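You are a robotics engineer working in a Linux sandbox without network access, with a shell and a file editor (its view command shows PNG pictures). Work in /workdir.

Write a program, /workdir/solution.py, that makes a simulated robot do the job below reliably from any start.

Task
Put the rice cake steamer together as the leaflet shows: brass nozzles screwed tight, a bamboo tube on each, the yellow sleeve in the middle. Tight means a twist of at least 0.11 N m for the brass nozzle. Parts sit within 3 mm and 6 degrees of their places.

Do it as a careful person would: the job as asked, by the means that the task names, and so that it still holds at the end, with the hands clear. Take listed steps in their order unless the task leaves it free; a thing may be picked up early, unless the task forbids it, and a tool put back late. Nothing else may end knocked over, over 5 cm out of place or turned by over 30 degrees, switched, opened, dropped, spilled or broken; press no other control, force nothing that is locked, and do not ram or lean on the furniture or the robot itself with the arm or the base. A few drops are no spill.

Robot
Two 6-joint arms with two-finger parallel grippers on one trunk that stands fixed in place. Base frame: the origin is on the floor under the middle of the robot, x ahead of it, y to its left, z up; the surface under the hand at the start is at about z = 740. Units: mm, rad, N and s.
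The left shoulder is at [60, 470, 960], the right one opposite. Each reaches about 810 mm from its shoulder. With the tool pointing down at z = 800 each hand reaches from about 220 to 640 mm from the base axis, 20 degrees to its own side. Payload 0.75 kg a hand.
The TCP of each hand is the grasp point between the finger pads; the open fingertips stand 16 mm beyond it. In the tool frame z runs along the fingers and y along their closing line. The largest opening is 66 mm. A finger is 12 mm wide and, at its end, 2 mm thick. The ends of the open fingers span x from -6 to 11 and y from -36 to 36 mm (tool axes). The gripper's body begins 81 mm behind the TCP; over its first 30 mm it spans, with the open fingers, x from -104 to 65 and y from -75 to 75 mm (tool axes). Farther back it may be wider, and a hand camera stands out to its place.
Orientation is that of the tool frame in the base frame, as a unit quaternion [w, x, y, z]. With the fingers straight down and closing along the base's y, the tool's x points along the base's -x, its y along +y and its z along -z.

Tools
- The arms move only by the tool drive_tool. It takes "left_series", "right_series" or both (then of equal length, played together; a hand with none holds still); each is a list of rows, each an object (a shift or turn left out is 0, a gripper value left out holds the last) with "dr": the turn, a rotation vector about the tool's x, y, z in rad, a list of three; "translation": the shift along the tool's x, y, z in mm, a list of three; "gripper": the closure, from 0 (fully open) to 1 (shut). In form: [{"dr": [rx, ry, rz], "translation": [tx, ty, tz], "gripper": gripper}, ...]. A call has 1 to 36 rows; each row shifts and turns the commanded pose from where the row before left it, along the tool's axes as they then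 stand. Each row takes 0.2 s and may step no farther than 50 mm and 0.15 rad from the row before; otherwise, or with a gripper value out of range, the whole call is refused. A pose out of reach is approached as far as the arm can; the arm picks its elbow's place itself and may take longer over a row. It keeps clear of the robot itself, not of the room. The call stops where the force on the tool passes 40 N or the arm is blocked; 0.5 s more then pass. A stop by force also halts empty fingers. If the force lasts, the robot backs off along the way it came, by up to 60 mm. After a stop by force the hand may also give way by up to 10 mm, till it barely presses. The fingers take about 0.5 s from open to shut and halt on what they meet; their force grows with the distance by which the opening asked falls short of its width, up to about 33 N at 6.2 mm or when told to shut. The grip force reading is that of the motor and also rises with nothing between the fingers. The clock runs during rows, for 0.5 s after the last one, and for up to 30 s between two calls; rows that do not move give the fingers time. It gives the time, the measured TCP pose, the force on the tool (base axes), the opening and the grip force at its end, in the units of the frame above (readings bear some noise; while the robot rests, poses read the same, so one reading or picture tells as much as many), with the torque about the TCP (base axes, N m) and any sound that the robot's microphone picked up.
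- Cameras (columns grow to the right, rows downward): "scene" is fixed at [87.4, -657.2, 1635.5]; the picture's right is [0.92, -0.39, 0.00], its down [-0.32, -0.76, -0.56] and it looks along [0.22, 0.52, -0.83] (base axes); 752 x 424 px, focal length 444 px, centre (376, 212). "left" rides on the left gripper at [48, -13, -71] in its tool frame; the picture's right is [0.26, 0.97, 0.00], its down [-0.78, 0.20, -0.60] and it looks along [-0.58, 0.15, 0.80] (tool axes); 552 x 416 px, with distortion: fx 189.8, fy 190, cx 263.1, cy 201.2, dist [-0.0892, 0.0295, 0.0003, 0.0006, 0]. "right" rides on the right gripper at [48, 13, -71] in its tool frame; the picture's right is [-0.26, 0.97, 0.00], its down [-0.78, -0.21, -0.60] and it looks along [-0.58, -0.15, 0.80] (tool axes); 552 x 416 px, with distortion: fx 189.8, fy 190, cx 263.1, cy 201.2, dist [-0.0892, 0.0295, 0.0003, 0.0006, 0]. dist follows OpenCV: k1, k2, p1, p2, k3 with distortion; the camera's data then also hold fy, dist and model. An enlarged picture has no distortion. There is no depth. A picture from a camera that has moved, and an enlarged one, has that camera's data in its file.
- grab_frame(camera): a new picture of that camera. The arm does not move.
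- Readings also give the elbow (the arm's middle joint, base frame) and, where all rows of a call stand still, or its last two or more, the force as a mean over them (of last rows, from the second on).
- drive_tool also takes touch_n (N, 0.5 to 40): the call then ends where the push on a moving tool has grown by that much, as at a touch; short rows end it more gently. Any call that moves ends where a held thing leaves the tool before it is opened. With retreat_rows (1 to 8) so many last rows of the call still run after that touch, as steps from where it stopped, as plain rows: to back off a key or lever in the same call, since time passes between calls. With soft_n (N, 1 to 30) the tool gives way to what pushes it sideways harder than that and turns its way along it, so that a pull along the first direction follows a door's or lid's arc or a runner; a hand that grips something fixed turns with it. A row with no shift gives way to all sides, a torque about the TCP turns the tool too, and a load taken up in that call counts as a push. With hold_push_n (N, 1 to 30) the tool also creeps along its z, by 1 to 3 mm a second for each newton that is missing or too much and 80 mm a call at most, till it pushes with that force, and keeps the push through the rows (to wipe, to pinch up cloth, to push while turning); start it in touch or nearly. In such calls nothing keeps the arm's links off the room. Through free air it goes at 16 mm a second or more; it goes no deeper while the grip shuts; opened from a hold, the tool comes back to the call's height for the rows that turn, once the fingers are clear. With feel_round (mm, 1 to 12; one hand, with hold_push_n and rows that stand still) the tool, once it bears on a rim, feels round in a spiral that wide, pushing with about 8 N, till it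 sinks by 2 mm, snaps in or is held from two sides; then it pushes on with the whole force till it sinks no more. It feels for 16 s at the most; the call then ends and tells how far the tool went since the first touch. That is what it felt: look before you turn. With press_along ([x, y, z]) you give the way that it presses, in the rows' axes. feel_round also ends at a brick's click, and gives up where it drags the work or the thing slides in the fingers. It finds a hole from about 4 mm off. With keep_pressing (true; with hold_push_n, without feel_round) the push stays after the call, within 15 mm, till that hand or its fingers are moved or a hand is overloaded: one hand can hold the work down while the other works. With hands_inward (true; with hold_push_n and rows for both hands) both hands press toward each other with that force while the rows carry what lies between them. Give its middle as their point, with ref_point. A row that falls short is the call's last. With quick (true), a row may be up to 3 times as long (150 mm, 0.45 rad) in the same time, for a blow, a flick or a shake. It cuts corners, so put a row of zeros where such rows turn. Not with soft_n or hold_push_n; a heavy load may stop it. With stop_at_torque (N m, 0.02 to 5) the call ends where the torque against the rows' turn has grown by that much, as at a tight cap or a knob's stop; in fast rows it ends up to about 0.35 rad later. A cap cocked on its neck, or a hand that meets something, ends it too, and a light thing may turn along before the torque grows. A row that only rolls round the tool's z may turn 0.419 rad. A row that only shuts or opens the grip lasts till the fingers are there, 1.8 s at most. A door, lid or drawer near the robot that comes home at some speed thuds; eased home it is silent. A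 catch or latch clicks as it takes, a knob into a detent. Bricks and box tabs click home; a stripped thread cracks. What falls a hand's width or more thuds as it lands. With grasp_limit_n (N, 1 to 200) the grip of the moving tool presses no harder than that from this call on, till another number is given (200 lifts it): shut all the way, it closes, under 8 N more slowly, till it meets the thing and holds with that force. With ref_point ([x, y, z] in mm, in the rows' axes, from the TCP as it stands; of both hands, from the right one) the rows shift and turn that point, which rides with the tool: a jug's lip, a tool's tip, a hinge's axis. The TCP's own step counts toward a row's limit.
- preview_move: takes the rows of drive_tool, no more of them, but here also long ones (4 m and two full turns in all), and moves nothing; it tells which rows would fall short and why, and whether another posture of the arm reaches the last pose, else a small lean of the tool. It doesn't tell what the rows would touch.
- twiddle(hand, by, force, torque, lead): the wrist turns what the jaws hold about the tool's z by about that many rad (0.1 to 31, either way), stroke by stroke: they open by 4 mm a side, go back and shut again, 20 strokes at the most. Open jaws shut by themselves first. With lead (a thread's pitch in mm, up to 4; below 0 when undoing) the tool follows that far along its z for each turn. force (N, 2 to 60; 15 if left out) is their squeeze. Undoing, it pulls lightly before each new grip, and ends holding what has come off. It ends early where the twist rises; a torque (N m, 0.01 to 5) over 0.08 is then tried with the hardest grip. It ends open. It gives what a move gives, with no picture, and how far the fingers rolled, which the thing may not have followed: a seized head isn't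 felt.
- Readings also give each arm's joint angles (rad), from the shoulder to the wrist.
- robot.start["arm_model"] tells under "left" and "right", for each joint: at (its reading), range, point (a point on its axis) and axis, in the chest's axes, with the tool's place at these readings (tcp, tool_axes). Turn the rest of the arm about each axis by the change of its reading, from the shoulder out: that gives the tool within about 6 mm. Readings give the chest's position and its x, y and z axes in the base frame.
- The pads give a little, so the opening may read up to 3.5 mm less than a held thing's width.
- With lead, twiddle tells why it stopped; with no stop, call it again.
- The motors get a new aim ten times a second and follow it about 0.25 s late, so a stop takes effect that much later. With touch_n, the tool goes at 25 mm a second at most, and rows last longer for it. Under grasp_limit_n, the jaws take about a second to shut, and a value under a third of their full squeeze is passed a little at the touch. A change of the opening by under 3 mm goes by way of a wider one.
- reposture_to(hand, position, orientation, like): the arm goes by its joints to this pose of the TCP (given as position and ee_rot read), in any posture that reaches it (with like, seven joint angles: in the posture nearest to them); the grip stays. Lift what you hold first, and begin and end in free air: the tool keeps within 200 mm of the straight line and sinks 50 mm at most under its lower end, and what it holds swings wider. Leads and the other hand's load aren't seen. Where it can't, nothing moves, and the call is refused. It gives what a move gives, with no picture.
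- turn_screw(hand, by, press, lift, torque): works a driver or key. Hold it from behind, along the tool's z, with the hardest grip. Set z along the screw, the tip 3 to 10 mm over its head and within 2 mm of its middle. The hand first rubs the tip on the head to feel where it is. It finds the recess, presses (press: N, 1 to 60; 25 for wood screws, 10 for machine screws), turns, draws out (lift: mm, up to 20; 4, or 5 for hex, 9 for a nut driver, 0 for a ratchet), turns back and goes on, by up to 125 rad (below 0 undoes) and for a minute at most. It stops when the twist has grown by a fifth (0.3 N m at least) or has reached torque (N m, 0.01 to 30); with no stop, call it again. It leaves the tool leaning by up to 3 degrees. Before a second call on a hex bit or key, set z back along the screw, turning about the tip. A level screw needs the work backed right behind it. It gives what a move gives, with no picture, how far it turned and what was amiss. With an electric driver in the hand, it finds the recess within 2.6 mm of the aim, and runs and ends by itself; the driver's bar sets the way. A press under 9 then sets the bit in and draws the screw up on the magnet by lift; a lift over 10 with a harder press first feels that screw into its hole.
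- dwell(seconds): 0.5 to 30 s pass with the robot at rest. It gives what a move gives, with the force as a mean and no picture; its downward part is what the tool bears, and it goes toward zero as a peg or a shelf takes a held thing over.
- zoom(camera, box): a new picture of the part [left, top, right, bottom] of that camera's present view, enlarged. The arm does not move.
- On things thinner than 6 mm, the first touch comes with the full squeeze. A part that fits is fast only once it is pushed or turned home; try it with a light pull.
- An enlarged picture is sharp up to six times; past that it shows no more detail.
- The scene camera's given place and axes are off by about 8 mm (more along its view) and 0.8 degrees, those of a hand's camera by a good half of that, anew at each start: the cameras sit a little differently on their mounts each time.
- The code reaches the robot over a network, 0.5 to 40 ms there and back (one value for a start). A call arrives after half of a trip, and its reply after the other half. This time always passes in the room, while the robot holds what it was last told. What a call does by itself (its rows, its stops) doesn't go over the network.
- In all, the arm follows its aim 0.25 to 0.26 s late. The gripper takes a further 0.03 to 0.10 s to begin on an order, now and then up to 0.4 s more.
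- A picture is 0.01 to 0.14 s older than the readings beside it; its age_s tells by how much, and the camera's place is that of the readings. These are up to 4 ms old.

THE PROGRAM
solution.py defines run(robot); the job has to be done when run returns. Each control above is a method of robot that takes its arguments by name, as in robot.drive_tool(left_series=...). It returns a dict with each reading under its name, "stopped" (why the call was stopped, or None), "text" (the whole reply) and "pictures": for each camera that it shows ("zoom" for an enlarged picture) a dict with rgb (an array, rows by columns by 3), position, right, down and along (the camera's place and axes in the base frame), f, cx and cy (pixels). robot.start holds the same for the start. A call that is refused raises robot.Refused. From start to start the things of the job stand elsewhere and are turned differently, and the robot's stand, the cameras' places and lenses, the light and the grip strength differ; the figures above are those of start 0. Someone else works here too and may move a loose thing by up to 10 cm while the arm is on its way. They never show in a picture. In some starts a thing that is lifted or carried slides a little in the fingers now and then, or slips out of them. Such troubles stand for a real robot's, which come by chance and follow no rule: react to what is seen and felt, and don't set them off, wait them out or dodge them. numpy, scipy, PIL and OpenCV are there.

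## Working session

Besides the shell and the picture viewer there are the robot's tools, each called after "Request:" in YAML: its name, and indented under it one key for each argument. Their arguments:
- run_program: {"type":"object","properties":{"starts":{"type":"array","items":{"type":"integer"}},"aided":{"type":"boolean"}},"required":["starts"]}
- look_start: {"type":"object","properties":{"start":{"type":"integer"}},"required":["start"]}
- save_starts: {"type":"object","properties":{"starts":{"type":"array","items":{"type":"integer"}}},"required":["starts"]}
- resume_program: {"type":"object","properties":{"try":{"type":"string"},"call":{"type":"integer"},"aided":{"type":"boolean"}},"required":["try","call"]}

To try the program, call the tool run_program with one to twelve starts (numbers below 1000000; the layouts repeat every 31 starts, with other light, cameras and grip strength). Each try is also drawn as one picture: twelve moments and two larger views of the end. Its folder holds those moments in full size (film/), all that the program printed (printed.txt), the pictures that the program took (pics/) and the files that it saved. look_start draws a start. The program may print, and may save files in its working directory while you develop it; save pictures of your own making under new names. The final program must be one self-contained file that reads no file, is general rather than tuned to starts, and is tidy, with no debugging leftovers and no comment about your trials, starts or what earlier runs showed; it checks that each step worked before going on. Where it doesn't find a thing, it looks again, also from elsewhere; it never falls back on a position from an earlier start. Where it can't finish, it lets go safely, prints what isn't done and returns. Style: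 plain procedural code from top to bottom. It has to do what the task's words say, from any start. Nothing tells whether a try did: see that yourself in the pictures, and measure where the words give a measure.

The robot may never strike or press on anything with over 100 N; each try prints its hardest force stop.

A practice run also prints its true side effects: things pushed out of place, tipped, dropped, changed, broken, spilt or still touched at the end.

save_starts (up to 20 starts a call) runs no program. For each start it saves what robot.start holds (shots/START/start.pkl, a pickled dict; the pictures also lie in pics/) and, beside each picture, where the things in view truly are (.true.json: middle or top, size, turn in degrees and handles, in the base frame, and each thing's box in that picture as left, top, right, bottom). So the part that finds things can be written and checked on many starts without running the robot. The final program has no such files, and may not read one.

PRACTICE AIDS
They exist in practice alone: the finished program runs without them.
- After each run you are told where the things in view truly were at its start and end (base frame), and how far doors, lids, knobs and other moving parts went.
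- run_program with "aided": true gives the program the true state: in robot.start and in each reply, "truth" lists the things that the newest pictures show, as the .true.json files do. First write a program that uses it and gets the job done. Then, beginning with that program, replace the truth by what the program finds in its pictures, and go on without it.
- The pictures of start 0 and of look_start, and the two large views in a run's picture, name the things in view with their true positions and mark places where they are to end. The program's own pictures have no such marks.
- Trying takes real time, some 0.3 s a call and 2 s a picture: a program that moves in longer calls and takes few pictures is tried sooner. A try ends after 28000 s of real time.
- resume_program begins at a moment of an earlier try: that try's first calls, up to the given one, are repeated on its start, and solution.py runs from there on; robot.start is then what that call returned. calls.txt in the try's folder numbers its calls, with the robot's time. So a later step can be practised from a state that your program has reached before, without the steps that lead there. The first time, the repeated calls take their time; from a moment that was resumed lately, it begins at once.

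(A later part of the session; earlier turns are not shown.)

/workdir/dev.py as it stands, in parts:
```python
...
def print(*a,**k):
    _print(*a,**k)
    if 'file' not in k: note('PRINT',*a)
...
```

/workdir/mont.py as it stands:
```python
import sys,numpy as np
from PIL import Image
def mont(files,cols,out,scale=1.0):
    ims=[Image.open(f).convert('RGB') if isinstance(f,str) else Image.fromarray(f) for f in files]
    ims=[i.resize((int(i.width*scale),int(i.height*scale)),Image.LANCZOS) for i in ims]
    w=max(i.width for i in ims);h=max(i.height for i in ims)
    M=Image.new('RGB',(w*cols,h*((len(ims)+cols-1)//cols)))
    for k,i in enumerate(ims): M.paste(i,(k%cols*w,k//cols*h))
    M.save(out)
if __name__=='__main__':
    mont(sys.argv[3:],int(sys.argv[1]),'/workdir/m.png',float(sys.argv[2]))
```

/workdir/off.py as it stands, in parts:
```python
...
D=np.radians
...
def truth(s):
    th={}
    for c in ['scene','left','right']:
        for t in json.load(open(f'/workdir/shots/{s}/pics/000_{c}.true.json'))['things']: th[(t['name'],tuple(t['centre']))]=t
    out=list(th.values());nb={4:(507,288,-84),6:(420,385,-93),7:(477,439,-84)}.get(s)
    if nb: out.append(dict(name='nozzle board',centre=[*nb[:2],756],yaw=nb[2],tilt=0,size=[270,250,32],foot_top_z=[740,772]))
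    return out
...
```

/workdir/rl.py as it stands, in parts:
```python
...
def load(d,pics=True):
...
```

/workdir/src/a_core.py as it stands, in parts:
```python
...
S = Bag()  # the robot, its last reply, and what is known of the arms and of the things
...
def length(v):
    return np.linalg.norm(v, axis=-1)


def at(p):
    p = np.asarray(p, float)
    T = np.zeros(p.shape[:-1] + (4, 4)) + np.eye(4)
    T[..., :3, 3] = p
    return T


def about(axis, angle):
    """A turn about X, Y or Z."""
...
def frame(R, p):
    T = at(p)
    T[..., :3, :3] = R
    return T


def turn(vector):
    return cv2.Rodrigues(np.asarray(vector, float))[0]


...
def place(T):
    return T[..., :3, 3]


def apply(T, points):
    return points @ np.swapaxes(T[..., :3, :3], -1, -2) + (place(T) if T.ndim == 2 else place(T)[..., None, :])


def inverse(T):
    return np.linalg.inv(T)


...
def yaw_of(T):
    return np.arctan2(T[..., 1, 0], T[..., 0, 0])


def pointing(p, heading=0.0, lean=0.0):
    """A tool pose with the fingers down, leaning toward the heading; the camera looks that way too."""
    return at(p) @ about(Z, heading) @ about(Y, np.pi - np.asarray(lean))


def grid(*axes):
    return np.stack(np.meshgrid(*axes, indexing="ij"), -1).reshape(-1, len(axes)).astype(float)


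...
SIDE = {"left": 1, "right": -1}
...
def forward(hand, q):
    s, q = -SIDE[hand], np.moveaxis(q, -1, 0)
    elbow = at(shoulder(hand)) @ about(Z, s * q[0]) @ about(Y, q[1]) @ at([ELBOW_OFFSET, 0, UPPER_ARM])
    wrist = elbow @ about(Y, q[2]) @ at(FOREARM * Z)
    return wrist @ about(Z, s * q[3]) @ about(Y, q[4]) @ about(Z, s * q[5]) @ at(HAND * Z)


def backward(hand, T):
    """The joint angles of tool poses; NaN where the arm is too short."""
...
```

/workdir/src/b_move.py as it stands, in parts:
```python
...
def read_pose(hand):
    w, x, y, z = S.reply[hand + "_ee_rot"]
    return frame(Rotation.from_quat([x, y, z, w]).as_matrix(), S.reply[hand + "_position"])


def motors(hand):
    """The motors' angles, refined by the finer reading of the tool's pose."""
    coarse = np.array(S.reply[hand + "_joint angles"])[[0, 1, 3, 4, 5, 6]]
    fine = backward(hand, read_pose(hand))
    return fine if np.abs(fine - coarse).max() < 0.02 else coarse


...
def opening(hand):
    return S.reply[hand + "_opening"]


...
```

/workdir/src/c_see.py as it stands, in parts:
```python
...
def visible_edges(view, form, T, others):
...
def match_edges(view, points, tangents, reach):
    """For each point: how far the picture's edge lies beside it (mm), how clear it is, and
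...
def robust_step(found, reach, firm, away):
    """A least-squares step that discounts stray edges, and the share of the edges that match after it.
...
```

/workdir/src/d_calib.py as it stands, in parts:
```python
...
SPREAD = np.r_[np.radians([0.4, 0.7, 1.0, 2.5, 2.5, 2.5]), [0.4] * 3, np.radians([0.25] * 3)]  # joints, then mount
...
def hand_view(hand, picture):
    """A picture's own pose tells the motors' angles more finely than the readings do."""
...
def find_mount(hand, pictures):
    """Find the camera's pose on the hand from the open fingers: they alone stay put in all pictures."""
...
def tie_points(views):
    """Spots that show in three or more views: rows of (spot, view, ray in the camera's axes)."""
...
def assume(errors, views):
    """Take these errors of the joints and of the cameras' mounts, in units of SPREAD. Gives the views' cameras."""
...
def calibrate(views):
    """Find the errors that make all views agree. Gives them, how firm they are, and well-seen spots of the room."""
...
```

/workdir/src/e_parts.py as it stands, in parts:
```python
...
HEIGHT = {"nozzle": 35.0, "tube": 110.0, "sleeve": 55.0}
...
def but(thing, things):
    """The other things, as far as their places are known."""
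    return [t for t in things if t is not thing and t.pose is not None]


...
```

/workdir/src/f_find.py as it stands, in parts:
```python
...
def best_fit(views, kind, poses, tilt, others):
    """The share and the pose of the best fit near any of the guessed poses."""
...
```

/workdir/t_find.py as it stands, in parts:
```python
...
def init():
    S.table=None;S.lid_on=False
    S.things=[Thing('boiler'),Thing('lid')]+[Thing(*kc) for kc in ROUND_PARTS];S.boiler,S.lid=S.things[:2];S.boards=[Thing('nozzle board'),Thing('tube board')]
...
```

```bash
cd /workdir && cat t_find.py par.sh; cat rl.py; cat t_views.py | head -30
```

```text
exec(open('off.py').read())
def init():
    S.table=None;S.lid_on=False
    S.things=[Thing('boiler'),Thing('lid')]+[Thing(*kc) for kc in ROUND_PARTS];S.boiler,S.lid=S.things[:2];S.boards=[Thing('nozzle board'),Thing('tube board')]
def compare(s):
    tr=truth(s);es=[];out=[]
    for t in but(None,S.things+S.boards):
        c=[u for u in tr if u['name'].endswith(t.kind) and (t.colour or '').replace('brass','') in u['name']]
        m=apply(t.pose,HEIGHT.get(t.kind,0)/2*Z);u=min(c,key=lambda u:length(m[:2]-u['centre'][:2]));es.append((t,u,m[:2]-u['centre'][:2]))
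    e0=np.median([e for _,_,e in es],0)
    for t,u,e in es:
        dy=(np.degrees(yaw_of(t.pose))-u['yaw']+90*(1+('board' in t.kind)))%(180*(1+('board' in t.kind)))-90*(1+('board' in t.kind))
        bad=length(e-e0)>5 or abs(np.degrees(tilt_of(t.pose))-u['tilt'])>4 or (t.kind not in HEIGHT and abs(dy)>2)
        out.append(f"{t.kind[0]}{length(e-e0):.0f}"+(f"[BAD {t.kind} {pp(t.pose)} true {u['centre']} {u['yaw']} {u['tilt']}]" if bad else f"(T{np.degrees(tilt_of(t.pose)):.0f}/{u['tilt']})" if u['tilt'] else ''))
    return f"{len(es)} {e0} "+' '.join(out)
if __name__=='__main__':
  for s in map(int,sys.argv[1:]):
    views,(errors,firm,spots)=cal(s);t0=time.time();ts=[];init()
    for h in SIDE: balance_colours(h,views)
    find_things(views);ts.append(time.time()-t0)
    level=[t for t in but(None,S.things+S.boards) if straighten(t)]
    o=[S.arm[h].offsets for h in SIDE]
    refine(views,level,errors,firm);ts.append(time.time()-t0)
    for t in but(None,S.things):
        if t not in level: confirm(views,t)
    S.clutter=find_clutter(spots)
    print(s,np.round(ts),compare(s),'clutter',len(S.clutter),np.degrees(S.arm['left'].offsets-o[0]).round(1),flush=True)
    pickle.dump((S.arm,[t.pose for t in S.things+S.boards],S.clutter),open(f'w{s}.pkl','wb'))
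export OMP_NUM_THREADS=1 OPENBLAS_NUM_THREADS=1 OPENCV_FOR_THREADS_NUM=1
python $1 0 1 2 4 5 6 > a.txt 2>&1 & python $1 7 8 9 11 14 15 > b.txt 2>&1; wait; cat a.txt b.txt
import pickle,cv2,glob,numpy as np
def load(d,pics=True):
    if not d.startswith('runs'): d=glob.glob('runs/'+d+'*')[0] if '_' not in d else 'runs/'+d
    out=[];f=open(d+'/log.pkl','rb')
    while True:
        try: n,k,r=pickle.load(f)
        except (EOFError,pickle.UnpicklingError): break
        if pics:
            for p in r['pictures'].values(): p['rgb']=cv2.imdecode(p['rgb'],1)
        out.append((n,k,r))
    return out
# collect (view, kind, pose, true) for all logged close measurements
exec(open('t_ck.py').read())
import re,os
def collect(run,want):
    L=load(run,False);cks=sorted(int(f[2:-4]) for f in os.listdir('runs/'+run) if f.startswith('ck'))
    ck(run,cks[0]);out=[]
    for line in open(f'runs/{run}/trace.txt'):
        m=re.match(r'(\d+) \d+s +meas (\w+ )?(\w+) \[(.*?)\] z\[(.*?)\] yaw(\S+) d \[.*?\] (\S+) TRUE \[(.*?)\] (\S+) T(\d+)',line)
        if not m or m[3]!=want: continue
        n=int(m[1]);p=np.array(m[4].split(),float);z=np.radians(np.array(m[5].split(),float))
        if float(m[7])<0.45 or int(m[10])>4: continue
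        name,k,r=L[n];S.reply=L[n-1][2];h=k['camera'];pic=dict(r['pictures']['zoom'])
        pic['rgb']=cv2.imdecode(pic['rgb'],1) if pic['rgb'].ndim<3 else pic['rgb']
        v=hand_view(h,{**pic,"angles": motors(h), "width": opening(h), "tool": read_pose(h)})
        T=at(p)@about(Y,z[0])@about(X,-z[1])@about(Z,D(float(m[6])))
        out.append(Bag(view=v,T=T,true=np.array(m[8].split(','),float),n=n,run=run,held=opening(h)<40,share=float(m[7])))
    return out
```

```bash
cd /workdir && cat > t_cache.py <<'E'
exec(open('t_find.py').read().split("if __name__")[0])
RUNS={0:'025',5:'025',9:'025',2:'020',4:'020',6:'020',**{s:'026' for s in (1,3,7,8,10,11,12,13,14,15)}}
def cached(s):
    S.arm,raw,ties=pickle.load(open(f'cal/c{s}.pkl','rb'))
    return [hand_view(h,c) for h in SIDE for c in raw[h]],ties
if __name__=='__main__':
  for s in map(int,sys.argv[1:]):
    L=load(f'{RUNS[s]}_start{s}',False)[:70];S.arm={h:Bag(offsets=np.zeros(6)) for h in SIDE};raw={h:[] for h in SIDE}
    for nm,k,r in L:
        if 'left_opening' in r: S.reply=r
        h=k.get('camera')
        if nm=='grab_frame' and h in SIDE and len(raw[h])<10:
            p=dict(r['pictures'][h]);p['rgb']=cv2.imdecode(p['rgb'],1);raw[h].append({**p,"angles": motors(h), "width": opening(h), "tool": read_pose(h)})
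    for h in SIDE: find_mount(h,raw[h])
    views=[hand_view(h,c) for h in SIDE for c in raw[h]]
    ties=tie_points(views)
    pickle.dump((S.arm,raw,ties),open(f'cal/c{s}.pkl','wb'));print(s,len(views),len(ties),flush=True)
E
mkdir -p cal; cat > par3.sh <<'E'
export OMP_NUM_THREADS=1 OPENBLAS_NUM_THREADS=1 OPENCV_FOR_THREADS_NUM=1
python $1 0 1 2 3 4 5 6 7 > a.txt 2>&1 & python $1 8 9 10 11 12 13 14 15 > b.txt 2>&1; wait; cat a.txt b.txt
E
time sh par3.sh t_cache.py | tr '\n' ';'; python -c "
exec(open('off.py').read())
for t in truth(8): print(t)
" | cut -c1-250 | head -5
```

```text
0 20 1729;1 20 1676;2 20 1650;3 20 1928;4 20 1669;5 20 2027;6 20 1686;7 20 1822;8 20 1726;9 20 1820;10 20 1696;11 20 1757;12 20 1621;13 20 1390;14 20 1450;15 20 1564;{'name': 'steamer boiler', 'centre': [504.0, -15.0, 772.0], 'size': [266.0, 110.0, 65.0], 'yaw': -85.0, 'tilt': 0, 'foot_top_z': [740.0, 805.0], 'box': [296, 133, 429, 218]}
{'name': 'steamer lid', 'centre': [494.0, 313.0, 764.0], 'size': [232.0, 112.0, 29.0], 'yaw': -81.0, 'tilt': 0, 'foot_top_z': [750.0, 779.0], 'box': [454, 17, 758, 173]}
{'name': 'bamboo tube', 'centre': [396.0, 28.0, 795.0], 'size': [29.0, 28.0, 110.0], 'yaw': 25.0, 'tilt': 0, 'foot_top_z': [740.0, 850.0], 'box': [366, 107, 417, 144]}
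{'name': 'red rattan sleeve', 'centre': [552.0, -231.0, 767.0], 'size': [38.0, 38.0, 55.0], 'yaw': 141.0, 'tilt': 0, 'foot_top_z': [740.0, 795.0], 'box': [259, 200, 274, 225]}
{'name': 'bamboo tube', 'centre': [304.0, -342.0, 805.0], 'size': [29.0, 28.0, 110.0], 'yaw': 53.0, 'tilt': 0, 'foot_top_z': [750.0, 860.0], 'box': [139, 116, 184, 154]}
real	1m36.291s
user	2m59.662s
sys	0m3.273s
```

```bash
cd /workdir && cat > t_true.py <<'E'
exec(open('t_cache.py').read().split("if __name__")[0])
def true_things(s):
    init();tr=truth(s);level=[];used=[]
    for t in S.things+S.boards:
        c=[u for u in tr if u['name'].endswith(t.kind) and (t.colour or '').replace('brass','') in u['name'] and id(u) not in used]
        if not c: continue
        u=c[0];used.append(id(u))
        if u['tilt']>0.5: continue
        t.pose=at([*u['centre'][:2],u['foot_top_z'][0]])@about(Z,D(u['yaw']));t.true=t.pose
        level.append(t)
    S.boards=but(None,S.boards)
    return [t for t in level if 'board' not in t.kind]
def refine2(views, things, errors, firm, hold=1/25, reaches=(8, 6, 4, 3, 2, 1.5, 1.2, 1)):
    n, first = len(errors), errors
    start=[t.pose for t in things]
    for reach in reaches:
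        nudged = np.array([assume(errors + 1e-3 * e, views) for e in np.eye(n)])
        motion = (nudged @ inverse(assume(errors, views)) - np.eye(4)) / 1e-3
        found = []
        for view, moves in zip(views, np.swapaxes(motion, 0, 1)):
            for k, thing in enumerate(things):
                if length(place(view.camera) - place(thing.pose)) > 400: continue
                points, tangents = visible_edges(view, thing.form, thing.pose, but(thing, S.things))
                if len(points) >= 20:
                    off, clear, pull, scale = match_edges(view, points, tangents, reach)
                    own = np.zeros((len(points), len(things), 3))
                    own[:, k] = np.c_[pull[:, :2], np.cross(points - place(thing.pose), pull)[:, 2] / 100]
                    found.append(np.c_[off, clear, scale, -(apply(moves, points) * pull).sum(2).T, own.reshape(len(off), -1)])
        held = np.eye(n + 3 * len(things)) / 25
        held[:n, :n] = firm
        away=np.zeros((len(things),3))
        if hold>1/25:
            for k,t in enumerate(things):
                held[n+3*k,n+3*k]=held[n+3*k+1,n+3*k+1]=hold;away[k,:2]=(place(t.pose)-place(t.true))[:2]
        step,share = robust_step(np.vstack(found), reach, held, np.r_[errors - first, away.ravel()])
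        errors = errors + step[:n]
        for thing, (x, y, yaw) in zip(things, step[n:].reshape(-1, 3)):
            thing.pose = at([x, y, 0]) @ thing.pose @ about(Z, yaw / 100)
    assume(errors, views)
    return errors,share
def snap(views,level):
    for t in level:
        sh,T=best_fit(views,t.kind,[t.pose],(0,0,3*(t.kind not in HEIGHT)),but(t,S.things))
        t.pose=at([*place(T)[:2],t.true[2,3]])@about(Z,yaw_of(T))
def errs(level): return np.array([(place(t.pose)-place(t.true))[:2] for t in level])
if __name__=='__main__':
  SPREAD[:3]=D([1.5,1.5,2])
  for s in map(int,sys.argv[1:]):
    views,ties=cached(s);tie_points=lambda v:ties
    errors,firm,spots=calibrate(views);level=true_things(s);snap(views,level)
    e1,sh1=refine2(views,level,errors,firm);r1=errs(level)
    e2,sh2=refine2(views,level,errors,firm,hold=4,reaches=(10,8,6,4,3,2,1.5,1.2,1));r2=errs(level)
    e=e2.reshape(2,-1)*SPREAD
    print(s,len(level),f'free rms {np.sqrt((r1**2).sum(1).mean()):.1f} sh {sh1:.3f} held rms {np.sqrt((r2**2).sum(1).mean()):.1f} sh {sh2:.3f}',np.degrees(e[0,:6]).round(1),e[0,6:9].round(1),np.degrees(e[1,:6]).round(1),e[1,6:9].round(1),flush=True)
    pickle.dump(e,open(f'cal/true{s}.pkl','wb'))
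E
time sh par3.sh t_true.py
```

```text
Traceback (most recent call last):
  File "/workdir/t_true.py", line 1, in <module>
    exec(open('t_cache.py').read().split("if __name__")[0])
    ~~~~^^^^^^^^^^^^^^^^^^^^^^^^^^^^^^^^^^^^^^^^^^^^^^^^^^^
  File "<string>", line 1
    exec(open('t_find.py').read().split("
                                        ^
SyntaxError: unterminated string literal (detected at line 1)
Traceback (most recent call last):
  File "/workdir/t_true.py", line 1, in <module>
    exec(open('t_cache.py').read().split("if __name__")[0])
    ~~~~^^^^^^^^^^^^^^^^^^^^^^^^^^^^^^^^^^^^^^^^^^^^^^^^^^^
  File "<string>", line 1
    exec(open('t_find.py').read().split("
                                        ^
SyntaxError: unterminated string literal (detected at line 1)
real	0m0.073s
user	0m0.105s
sys	0m0.013s
```

```bash
cd /workdir && sed -i "s/split(\"if __name__\")/split('\\\\nif __name__')/" t_cache.py t_true.py && head -1 t_cache.py t_true.py && time sh par3.sh t_true.py
```

```text
==> t_cache.py <==
exec(open('t_find.py').read().split('\nif __name__')[0])

==> t_true.py <==
exec(open('t_cache.py').read().split('\nif __name__')[0])
0 11 free rms 4.5 sh 0.530 held rms 0.5 sh 0.480 [ 0.1 -0.6  0.5  0.6 -1.3  1.1] [ 1.4  0.1 -0.5] [ 0.6  0.3 -0.5 -1.9  1.4  3.6] [-1.1 -0.   0.2]
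1 9 free rms 1.5 sh 0.523 held rms 0.5 sh 0.515 [-0.  -0.2  0.1  0.  -0.2 -1.2] [ 0.5 -0.  -0.5] [-1.1 -0.3  0.   2.7  0.1  0.7] [ 0.5  0.3 -0.2]
2 11 free rms 4.8 sh 0.507 held rms 0.7 sh 0.448 [-0.1 -0.1 -0.1 -0.3  1.4 -2.5] [-0.7  0.4 -0.1] [-0.3 -0.7  0.7  1.  -1.  -3.1] [ 1.1  0.5 -0.1]
3 11 free rms 1.6 sh 0.542 held rms 0.5 sh 0.529 [-1.1 -0.1 -0.2  2.4  1.2 -1.9] [-0.1  0.3 -0.1] [ 0.8 -0.3  0.3 -1.9 -0.6 -0.1] [ 0.7  0.1 -0.2]
4 9 free rms 2.7 sh 0.533 held rms 0.4 sh 0.524 [-0.5 -0.4  0.4  1.6 -0.6 -2.5] [ 1.  -0.1 -0.2] [-0.1  0.1 -0.5  0.1  1.  -1.2] [-0.4 -0.   0.1]
5 9 free rms 3.7 sh 0.554 held rms 0.7 sh 0.530 [ 1.1 -0.1 -0.1 -2.8  0.   2. ] [ 0.7  0.1 -0.6] [ 1.5  0.3 -0.4 -4.7  1.   1.6] [-1.1 -0.1 -0.1]
6 10 free rms 5.8 sh 0.478 held rms 0.8 sh 0.424 [-1.4 -0.5  0.1  4.  -0.2  0.7] [ 0.6  0.1 -0.2] [ 0.4 -0.6  0.7 -0.  -1.8 -2.7] [ 0.9  0.5 -0.3]
7 11 free rms 4.5 sh 0.470 held rms 0.6 sh 0.424 [-0.2  0.1 -0.7 -0.3  2.2  1.6] [-0.5  0.3 -0. ] [ 0.5 -0.  -0.2 -1.5  0.5  0.7] [0.2 0.1 0.2]
8 9 free rms 5.8 sh 0.496 held rms 0.9 sh 0.448 [-2.8 -1.1  0.8  7.9 -1.2  1. ] [ 1.2  0.2 -0.2] [ 0.3 -0.3  0.1 -0.8 -0.6  2.5] [ 0.6  0.2 -0.4]
9 10 free rms 3.0 sh 0.456 held rms 0.6 sh 0.444 [-0.  -0.2 -0.3 -0.2  0.9  5.3] [-0.1  0.   0.1] [ 0.3  0.1 -0.7 -0.6  0.5  7.4] [ 0.8  0.2 -0.3]
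10 11 free rms 5.2 sh 0.521 held rms 0.8 sh 0.479 [ 0.2 -0.3  0.3 -0.7  0.  -0.2] [ 0.4  0.1 -0.5] [-0.4 -0.8  0.5  1.8 -1.  -1.7] [ 1.2  0.2 -0.7]
11 10 free rms 6.0 sh 0.515 held rms 1.0 sh 0.431 [-0.4 -0.5  0.4  2.  -1.7 -1.6] [ 1.8 -0.  -0.2] [ 0.7  0.1 -0.4 -2.1  1.1 -4.7] [-0.7 -0.6 -0.4]
12 11 free rms 6.1 sh 0.554 held rms 0.8 sh 0.451 [-0.3 -0.4  0.1 -0.3  1.5 -1.3] [-0.4  0.2 -0.2] [ 0.3 -0.4  0.2 -1.3  1.2  4.5] [-0.7 -0.3 -0. ]
13 11 free rms 5.3 sh 0.497 held rms 0.8 sh 0.456 [ 0.3 -0.2  0.1 -0.9  0.8 -1.8] [-0.3  0.3  0.1] [-0.9 -0.2 -0.3  1.9  1.7 -0. ] [-0.3 -0.4  0.4]
14 11 free rms 6.6 sh 0.555 held rms 0.6 sh 0.484 [-0.5 -0.  -0.4  0.3  2.1  0.3] [-0.8  0.3  0.3] [-0.3 -0.1 -0.1  0.5  0.9 -0.2] [0.3 0.2 0. ]
15 10 free rms 6.3 sh 0.513 held rms 0.9 sh 0.427 [-0.2 -0.3 -0.1  1.7 -1.1  0.6] [ 1.4  0.3 -0.7] [-0.5 -0.1 -0.2  1.6  0.  -4.3] [ 0.5  0.2 -0.3]
real	1m8.094s
user	2m14.383s
sys	0m0.721s
```

```bash
cd /workdir && cat > t_true2.py <<'E'
exec(open('t_true.py').read().split('\nif __name__')[0])
SPREAD=np.r_[D([1.0,1.0,1.5,3,3,3]),[0.4]*3,D([0.25]*3),[6,6,4]]
def camera_of(hand, angles): return at(getattr(S.arm[hand],'base',np.zeros(3)))@forward(hand, angles + S.arm[hand].offsets) @ S.arm[hand].mount
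def assume(errors, views):
    for arm, e in zip(S.arm.values(), errors.reshape(2, -1) * SPREAD):
        arm.offsets, arm.mount,arm.base = e[:6], at(e[6:9]) @ arm.rough_mount @ frame(turn(e[9:12]), 0 * Z),e[12:15]
    for view in views: view.camera = camera_of(view.hand, view.angles)
    return np.array([view.camera for view in views])
if __name__=='__main__':
  for s in map(int,sys.argv[1:]):
    views,ties=cached(s);tie_points=lambda v:ties
    errors,firm,spots=calibrate(views);level=true_things(s);snap(views,level)
    e1,sh1=refine2(views,level,errors,firm);r1=errs(level)
    e2,sh2=refine2(views,level,errors,firm,hold=4,reaches=(10,8,6,4,3,2,1.5,1.2,1));r2=errs(level)
    e=e2.reshape(2,-1)*SPREAD
    print(s,f'free {np.sqrt((r1**2).sum(1).mean()):.1f} {sh1:.3f} held {np.sqrt((r2**2).sum(1).mean()):.1f} {sh2:.3f}',*[f'{np.degrees(x[:6]).round(1)} {x[6:9].round(1)} {x[12:].round(1)}' for x in e],flush=True)
    pickle.dump(e,open(f'cal/true{s}.pkl','wb'))
E
time sh par3.sh t_true2.py | sed 's/  */ /g'
```

```text
0 free 4.1 0.530 held 0.5 0.530 [-0.1 -0.4 0. 0.5 -1.2 1.2] [ 0.4 0.2 -0.3] [-5.1 0.4 -1.2] [ 0.7 -0.1 -0.1 -1.9 1.4 3.7] [-0. 0.2 -0.3] [ 3.3 0.8 -0. ]
1 free 2.0 0.522 held 0.4 0.518 [-0.1 -0.1 0.2 0. -0.4 -1.2] [ 0.3 0. -0.2] [-0.9 0.1 1.9] [-1.1 -0.3 -0.1 2.7 -0. 0.7] [ 0.1 0.2 -0.2] [-1.5 -0.8 -0.4]
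2 free 4.4 0.517 held 0.4 0.500 [ 0. -0.5 0.1 -0.3 1.9 -2.4] [ 0.4 -0. -0.1] [ 5.2 -0.7 -1.6] [-0.4 -0.3 0. 0.9 -0.9 -3.1] [ 0.2 -0. -0.2] [-4. -0.3 1.2]
3 free 2.1 0.544 held 0.3 0.540 [-0.9 -0.2 -0.2 2.5 1.4 -1.9] [ 0.2 0.1 -0.1] [ 2.5 0.5 -1.1] [ 0.6 -0.2 0. -2. -0.4 -0.2] [ 0.6 -0.1 -0.2] [-1.7 1.6 -1. ]
4 free 2.7 0.541 held 0.4 0.538 [-0.6 -0.7 0.2 1.6 -0.5 -2.6] [ 0.6 -0. -0.2] [-2. 1.3 -2.6] [-0. -0.2 -0.5 0.1 1.1 -1.2] [-0.1 0. -0. ] [ 0. -0. -2.]
5 free 3.6 0.553 held 0.3 0.554 [ 1. 0.3 0.1 -2.8 -0.3 2. ] [ 0.3 0.1 -0.1] [ 0.6 -1. 4.5] [ 1.3 0.4 -0.1 -4.5 1. 1.4] [ 0.1 -0.2 -0. ] [3.2 3.3 2.4]
6 free 6.1 0.492 held 0.5 0.477 [-1.3 -0.4 0.5 4.1 -0.9 0.8] [ 0. -0. -0.] [-1.3 3.8 3.9] [ 0.1 -0.2 0.2 -0.4 -2.3 -2.8] [ 0.4 0.4 -0.2] [-7.8 0.1 0.5]
7 free 3.2 0.470 held 0.3 0.467 [ 0.1 -0.1 -0.1 -0.1 2.1 1.6] [ 0.5 0.1 -0.1] [6.3 0.6 0.4] [ 0.3 0.2 -0.4 -1.5 0.7 0.7] [0. 0.1 0.1] [-0.6 0.9 -0.1]
8 free 7.4 0.505 held 0.6 0.499 [-2.7 -1.2 0.5 7.9 -1.2 1. ] [ 0.5 0. -0.3] [-3.9 4.3 -2. ] [ 0.1 -0.3 0.1 -0.9 -1. 2.4] [ 0.4 0.1 -0.3] [-4.5 1. 1. ]
9 free 2.9 0.462 held 0.4 0.457 [ 0.1 -0.3 -0.3 -0.2 0.9 5.3] [0. 0.1 0.1] [-0.4 0.6 -1.3] [ 0. 0.3 -0.8 -0.7 0.1 7.3] [ 0.2 0.2 -0.1] [-4.9 1. 1.1]
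10 free 5.4 0.527 held 0.3 0.521 [ 0.1 -0.1 0.2 -0.8 -0.1 -0.2] [ 0.2 0.1 -0.3] [-1.1 -0.5 1.6] [-0.5 -0.3 -0.2 1.7 -1.1 -1.3] [ 0.2 0.5 -0.1] [-5.9 -1.4 -0.4]
11 free 6.3 0.514 held 0.4 0.520 [-0.7 -0. -0.3 1.8 -1.9 -1.6] [0.4 0.2 0.1] [-8.1 0. 0.3] [ 0.6 0.2 -0.2 -2. 1.1 -4.6] [ 0.4 0. -0.4] [3.1 1.3 2.8]
12 free 6.3 0.558 held 0.4 0.552 [-0.1 -0.7 0.4 -0.1 1.9 -1.3] [ 0.4 -0.1 -0.3] [ 6.6 -0.5 -1.3] [ 0.3 -0.3 0.3 -1. 1.8 4.4] [ 0.8 0.1 -0.7] [6.8 1.1 1.7]
13 free 5.1 0.502 held 0.4 0.503 [ 0.3 -0.2 0.1 -0.7 1.1 -1.9] [ 0.3 0.2 -0.1] [ 3.4 -0.4 0.5] [-0.6 -0.8 0.5 2.2 1.8 0.1] [ 0.1 0. -0. ] [ 7. -2.9 -2.1]
14 free 6.0 0.560 held 0.3 0.559 [-0.1 -0.5 0.2 0.5 2.4 0.5] [ 0.1 0.2 -0.1] [ 8.3 0.1 -1.5] [-0.3 -0.1 -0.2 0.6 1.1 -0.2] [0.2 0.2 0.1] [ 1.6 0.2 -0.9]
15 free 6.1 0.512 held 0.4 0.509 [-0.3 -0.2 -0.5 1.4 -1.4 0.6] [ 0.3 0.3 -0.4] [-8. 1. -3.] [-0.4 -0.2 -0.7 1.4 0.2 -4.2] [ 0.3 0.2 -0.1] [-3.8 -1.6 -3. ]
real	1m17.166s
user	2m28.831s
sys	0m0.729s
```

```bash
cd /workdir && cat > t_x.py <<'E'
exec(open('off.py').read())
E=np.array([pickle.load(open(f'cal/true{s}.pkl','rb')) for s in range(16)])
print('std',np.degrees(E[...,:6]).reshape(-1,6).std(0),'mean',np.degrees(E[...,:6]).reshape(-1,6).mean(0),E[...,6:9].reshape(-1,3).mean(0),E[...,6:9].reshape(-1,3).std(0),np.degrees(E[...,9:12].reshape(-1,3).std(0)),E[...,12:].reshape(-1,3).std(0))
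M=np.c_[np.degrees(E[...,:6]).reshape(-1,6),E[...,12:].reshape(-1,3)*np.array([[1,1,1],[1,-1,1]]*16)]
print(np.corrcoef(M.T).round(2))
res=[]
for x,y,z,lean in grid(range(200,700,50),range(-200,600,50),range(750,1150,50),(0,20,45,70,90)):
    r=[]
    for h,hand in enumerate(SIDE):
        sy=SIDE[hand]*y;q=backward(hand,pointing([x,sy,z],np.arctan2(sy-SIDE[hand]*470,x-60)*0,D(lean)))
        r.append(place(forward(hand,q+E[:,h,:6])-forward(hand,q))+E[:,h,12:])
    r=np.vstack(r)
    if not np.isnan(r).any(): res.append((np.sqrt((r**2).sum(1).mean()),x,y,z,lean,*np.sqrt((r**2).mean(0))))
res=np.array(sorted(res));print(res[:8]);print(res[(res[:,1]==400)&(res[:,3]==800)&(res[:,4]==0)])
E
python t_x.py
```

```text
std [0.72 0.32 0.33 2.19 1.26 2.62] mean [-0.14 -0.23 -0.02  0.31  0.26  0.1 ] [ 0.28  0.11 -0.16] [0.2  0.13 0.17] [0.13 0.14 0.11] [4.6  1.44 1.87]
[[ 1.    0.7  -0.23 -0.99  0.32  0.13  0.29 -0.87  0.36]
 [ 0.7   1.   -0.57 -0.73 -0.01  0.13 -0.11 -0.7   0.59]
 [-0.23 -0.57  1.    0.24  0.03 -0.09  0.36  0.29  0.21]
 [-0.99 -0.73  0.24  1.   -0.3  -0.15 -0.27  0.92 -0.4 ]
 [ 0.32 -0.01  0.03 -0.3   1.    0.13  0.93 -0.26 -0.11]
 [ 0.13  0.13 -0.09 -0.15  0.13  1.    0.08 -0.12  0.18]
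 [ 0.29 -0.11  0.36 -0.27  0.93  0.08  1.   -0.2   0.06]
 [-0.87 -0.7   0.29  0.92 -0.26 -0.12 -0.2   1.   -0.34]
 [ 0.36  0.59  0.21 -0.4  -0.11  0.18  0.06 -0.34  1.  ]]
[[  1.79 250.   450.   800.     0.     0.79   0.68   1.45]
 [  1.83 300.   450.   800.     0.     0.77   0.68   1.52]
 [  1.93 200.   450.   800.     0.     0.8    0.98   1.46]
 [  1.95 250.   500.   800.     0.     0.87   0.96   1.45]
 [  1.97 350.   450.   800.     0.     0.74   0.77   1.65]
 [  1.99 300.   500.   800.     0.     0.83   0.98   1.52]
 [  2.   350.   450.   850.     0.     0.77   0.8    1.66]
 [  2.01 350.   500.   850.     0.     0.82   0.78   1.67]]
[[  2.15 400.   450.   800.     0.     0.7    0.89   1.83]
 [  2.28 400.   400.   800.     0.     0.62   1.16   1.86]
 [  2.28 400.   500.   800.     0.     0.75   1.13   1.84]
 [  2.59 400.   350.   800.     0.     0.56   1.65   1.92]
 [  2.63 400.   550.   800.     0.     0.77   1.68   1.87]
 [  2.98 400.   300.   800.     0.     0.59   2.13   2.01]
 [  3.4  400.   250.   800.     0.     0.74   2.54   2.12]
 [  3.79 400.   200.   800.     0.     0.97   2.88   2.27]
 [  4.16 400.   150.   800.     0.     1.23   3.13   2.45]
 [  4.5  400.   100.   800.     0.     1.48   3.32   2.65]
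 [  4.81 400.    50.   800.     0.     1.74   3.45   2.87]
 [  5.09 400.     0.   800.     0.     1.99   3.51   3.11]]
```

```bash
cd /workdir && cat > t_true3.py <<'E'
exec(open('t_true2.py').read().split('\nif __name__')[0])
import os
V=os.environ.get('V','a')
SPREAD=np.r_[D([0.15,0.35,0.35,2.5,1.5,3]),[0.4]*3,D([0.2]*3),[1,1,1.5]]
if V=='b': SPREAD[:3]=D([0.12,0.2,0.2])
def assume(errors, views):
    for (hand,arm), e in zip(S.arm.items(), errors.reshape(2, -1) * SPREAD):
        arm.offsets=e[:6]+e[3]*np.array([-0.325,-0.1,0,0,0,0])
        T=pointing([280,SIDE[hand]*455,800]);q=backward(hand,T)
        arm.mount,arm.base = at(e[6:9]) @ arm.rough_mount @ frame(turn(e[9:12]), 0 * Z),e[12:15]+place(T-forward(hand,q+arm.offsets))
    for view in views: view.camera = camera_of(view.hand, view.angles)
    return np.array([view.camera for view in views])
if __name__=='__main__':
  for s in map(int,sys.argv[1:]):
    views,ties=cached(s);tie_points=lambda v:ties
    errors,firm,spots=calibrate(views);level=true_things(s);snap(views,level);r0=errs(level)
    e1,sh1=refine2(views,level,errors,firm);r1=errs(level);o1=[(np.degrees(a.offsets),a.base) for a in S.arm.values()]
    e2,sh2=refine2(views,level,errors,firm,hold=4,reaches=(4,3,2,1.5,1.2,1));r2=errs(level)
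    print(s,f'first {np.sqrt((r0**2).sum(1).mean()):.1f} free {np.sqrt((r1**2).sum(1).mean()):.1f} {sh1:.3f} held {np.sqrt((r2**2).sum(1).mean()):.1f} {sh2:.3f}',*[f'{np.degrees(a.offsets).round(1)} d{(o[0]-np.degrees(a.offsets)).round(1)[:5]}' for o,a in zip(o1,S.arm.values())],flush=True)
    pickle.dump((e1.reshape(2,-1)*SPREAD,e2.reshape(2,-1)*SPREAD),open(f'cal/tt{s}.pkl','wb'))
E
time sh par3.sh t_true3.py | sed 's/  */ /g;s/-0\. /0 /g;s/ 0\. / 0 /g'; python -c "
import pickle,numpy as np
np.set_printoptions(suppress=True,precision=2,linewidth=200)
E=np.array([pickle.load(open(f'cal/tt{s}.pkl','rb'))[1] for s in range(16)]).reshape(32,-1);k=np.r_[[57.3]*6,1,1,1,[57.3]*3,1,1,1]
print((E*k).mean(0),(E*k).std(0),sep='\n')"
```

```text
0 first 0.9 free 0.9 0.530 held 0.5 0.529 [-0.1 -0.2 0 0.4 -1.2 1.2] d[ 0 -0.1 0.1 0 0 ] [ 0.7 0 -0.1 -1.9 1.4 3.7] d[0 0 0.1 0 -0.1]
1 first 1.1 free 0.9 0.524 held 0.4 0.520 [-0.1 -0.1 0.1 0 -0.3 -1.1] d[ 0 0.1 0 0 0. ] [-1. -0.4 0 2.7 0 0.7] d[0. 0.1 0 0. 0 ]
2 first 1.2 free 1.6 0.514 held 0.5 0.504 [0 -0.1 0 -0.3 1.9 -2.4] d[0 -0.1 0 0. -0.1] [-0.4 -0.3 0 1. -0.8 -3.1] d[-0.1 0.1 0 0.1 -0.1]
3 first 1.0 free 1.2 0.546 held 0.6 0.542 [-1. -0.3 -0.2 2.5 1.3 -1.8] d[ 0.1 0.1 -0.1 0 0.1] [ 0.6 -0.2 0 -2. -0.5 -0.1] d[ 0 0.1 0 0 -0.1]
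4 first 0.9 free 1.1 0.537 held 0.3 0.535 [-0.6 -0.6 0.1 1.6 -0.5 -2.6] d[ 0 -0.1 0 0 0 ] [0 -0.3 -0.4 0.1 1.1 -1.2] d[0 0 0 0 0.]
5 first 0.6 free 1.2 0.560 held 0.3 0.552 [ 1. 0.3 0 -2.8 -0.2 2.1] d[ 0 0. -0.1 -0.1 0 ] [ 1.3 0.4 -0.1 -4.5 1. 1.4] d[ 0.1 0 0 0 0 ]
6 first 1.5 free 1.8 0.489 held 0.5 0.472 [-1.3 -0.3 0.1 4. -0.5 0.9] d[ 0 -0.2 0.2 0 -0.2] [ 0.1 -0.1 0.1 -0.4 -2.2 -2.8] d[ 0 0.1 -0.1 -0.1 -0.1]
7 first 1.7 free 0.8 0.469 held 0.6 0.475 [ 0.1 -0.2 0.1 -0.1 2. 1.6] d[0 -0.1 -0.1 -0.1 0.2] [ 0.3 0.2 -0.4 -1.4 0.6 0.7] d[ 0 -0.1 0 0 -0.1]
8 first 1.6 free 1.7 0.498 held 0.4 0.488 [-2.7 -0.5 0.2 7.9 -1. 1. ] d[ 0.1 -0.7 0.1 -0.1 0.1] [ 0.2 0.1 -0.1 -0.8 -0.7 2.4] d[ 0.2 -0.5 0.2 -0.1 -0.2]
9 first 1.4 free 1.2 0.460 held 0.5 0.451 [ 0.1 -0.3 -0.3 -0.2 1. 5.4] d[0 0 -0.1 0 0 ] [ 0.1 0 -0.4 -0.6 -0.1 7.3] d[ 0.1 0.3 -0.2 0 0 ]
10 first 1.4 free 1.0 0.524 held 0.3 0.521 [ 0.2 -0.2 0.1 -0.8 0.1 -0.2] d[ 0.1 0 0.1 0 -0.2] [-0.6 -0.3 -0.2 1.7 -1.1 -1.4] d[0 0 0 0 -0.1]
11 first 0.8 free 0.9 0.522 held 0.4 0.521 [-0.7 -0.1 -0.2 1.8 -1.9 -1.6] d[ 0 0. 0 0 0.] [ 0.6 0.2 -0.2 -2. 1.1 -4.6] d[ 0 0 0 0 0.]
12 first 1.4 free 1.5 0.554 held 0.4 0.541 [0 -0.3 0.1 -0.1 2.1 -1.3] d[0 -0.3 0.2 -0.1 -0.2] [ 0.2 -0.1 0.1 -0.9 1.9 4.4] d[ 0 -0.1 0 -0.1 -0.2]
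13 first 1.4 free 1.2 0.501 held 0.5 0.496 [ 0.2 -0.2 0 -0.7 1.3 -1.9] d[ 0.1 0.1 0 0 -0.1] [-0.6 -0.7 0.3 2.2 1.9 0.1] d[-0.1 0 0. 0 0.1]
14 first 1.1 free 0.6 0.558 held 0.5 0.559 [-0.1 -0.4 0.2 0.4 2.4 0.5] d[ 0 0 -0.1 0 0.1] [-0.3 -0.1 -0.2 0.6 1.1 -0.2] d[ 0.1 0 0.1 0 -0.1]
15 first 1.1 free 1.0 0.509 held 0.4 0.506 [-0.4 -0.2 -0.3 1.5 -1.6 0.6] d[ 0 0. -0.1 0 0 ] [-0.4 -0.2 -0.5 1.4 0 -4.3] d[0 0.1 0 0 0. ]
[-0.03 -0.14 -0.06  0.32  0.3   0.11  0.25  0.11 -0.18  0.    0.07  0.02  0.04 -0.01  0.74]
[0.08 0.16 0.21 2.19 1.25 2.62 0.17 0.12 0.18 0.12 0.13 0.1  0.4  0.46 0.71]
real	1m8.371s
user	2m13.060s
sys	0m0.686s
```

```bash
cd /workdir && cat > t_true4.py <<'E'
exec(open('t_true3.py').read().split('\nif __name__')[0])
SPREAD=np.r_[D([0.12,0.25,0.25,2.5,1.5,3]),[0.4]*3,D([0.2]*3),[0.7,0.7,1.2]]
def ev(views,level):
    r=[]
    for t in level:
        for h in SIDE:
            vs=[v for v in views if v.hand==h and length(place(v.camera)-place(t.pose))<330]
            if len(vs)<3: continue
            sh,T=best_fit(vs,t.kind,[t.true],(0,0,3*(t.kind not in HEIGHT)),but(t,S.things))
            if sh>0.35: r.append(place(T)-place(t.true))
    r=np.array(r);return f'{len(r)} xy {np.sqrt((r[:,:2]**2).sum(1).mean()):.1f} z {r[:,2].mean():.1f}+-{r[:,2].std():.1f}'
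for s in map(int,sys.argv[1:]):
    views,ties=cached(s);tie_points=lambda v:ties
    errors,firm,spots=calibrate(views);level=true_things(s);a=ev(views,level);o0=[np.degrees(a.offsets) for a in S.arm.values()];snap(views,level)
    e1,sh1=refine2(views,level,errors,firm);b=ev(views,level)
    print(s,a,'|',b,*[(np.degrees(a.offsets)-o).round(1) for a,o in zip(S.arm.values(),o0)],flush=True)
E
time sh par3.sh t_true4.py | sed 's/  */ /g;s/-0\. /0 /g;s/ 0\. / 0 /g'
```

```text
0 9 xy 1.6 z -0.5+-2.7 | 9 xy 0.7 z 0.3+-2.5 [ 0 -0.1 0 0 0 0 ] [ 0.1 -0.2 0 0 0.2 0.2]
1 6 xy 1.2 z 0.1+-1.2 | 6 xy 1.6 z -0.3+-2.4 [-0.1 -0.1 0.1 0 0.1 -0.2] [-0.1 -0.1 -0.1 0 0 -0.1]
2 6 xy 1.2 z -1.4+-1.0 | 6 xy 1.5 z 1.8+-2.6 [0 -0.1 0 0. 0.1 -0.1] [0 0 0. 0 0. -0.1]
3 8 xy 1.2 z -0.4+-2.0 | 8 xy 1.2 z 0.3+-2.9 [ 0 0.1 -0.3 0 0.3 0 ] [ 0 -0.1 0.1 0 0 -0.1]
4 6 xy 1.2 z -1.1+-1.8 | 6 xy 0.5 z 0.5+-0.7 [0 -0.3 0.1 0 0 -0.2] [ 0 -0.1 -0.3 0 0.3 0.2]
5 7 xy 0.7 z -1.3+-1.5 | 7 xy 1.1 z -0.5+-1.1 [ 0.1 -0.2 -0.1 -0.1 0.2 -0.1] [0 -0.1 -0.1 0 0.1 -0.1]
6 4 xy 0.9 z -2.0+-2.7 | 4 xy 2.1 z -1.4+-1.3 [ 0 -0.3 0.2 0 0 0. ] [ 0.1 0 0 -0.2 -0.1 0 ]
7 9 xy 1.8 z -2.0+-2.2 | 9 xy 0.8 z -0.8+-2.8 [0 -0.2 0 0 0.2 -0.2] [-0.1 0 -0.3 0 0.3 -0.1]
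8 6 xy 1.3 z -2.8+-2.8 | 6 xy 1.7 z -0.6+-4.3 [-0.1 -0.3 0.1 0.1 0 -0.1] [ 0.1 -0.2 0.1 -0.1 -0.1 0 ]
9 8 xy 1.9 z -2.2+-1.9 | 8 xy 1.5 z -2.1+-2.8 [ 0.1 -0.2 -0.3 -0.1 0.3 -0.1] [0 0.2 -0.5 0 0.4 0.1]
10 10 xy 1.5 z -1.0+-3.1 | 8 xy 1.1 z -0.2+-2.6 [ 0 -0.2 0.2 0.1 0.1 -0.2] [0 -0.1 -0.1 0 0.1 0.2]
11 8 xy 1.1 z -1.0+-2.4 | 8 xy 0.9 z 0.4+-0.5 [0 -0.1 -0.2 0 0.2 0 ] [0 -0.1 -0.1 0 0.1 0 ]
12 8 xy 1.1 z -1.9+-2.3 | 7 xy 0.9 z 1.5+-2.3 [ 0 -0.3 0.2 0 0 -0.1] [0 -0.2 0.1 0 0 -0.1]
13 8 xy 1.4 z -0.5+-3.8 | 8 xy 2.4 z -0.4+-4.0 [ 0.1 -0.1 0 0 0 -0.1] [ 0 -0.4 0.2 0 0.1 -0.2]
14 5 xy 2.6 z -4.0+-3.6 | 5 xy 2.0 z -2.0+-4.1 [ 0.1 -0.2 0 -0.1 0.1 0 ] [0 -0.1 -0.1 -0.1 0 0.1]
15 6 xy 2.4 z -1.6+-3.2 | 6 xy 2.0 z -2.7+-3.9 [ 0.1 0.1 -0.3 -0.2 0 0.1] [ 0 0.1 -0.3 0 0.3 0.1]
real	0m58.957s
user	1m55.907s
sys	0m0.697s
```

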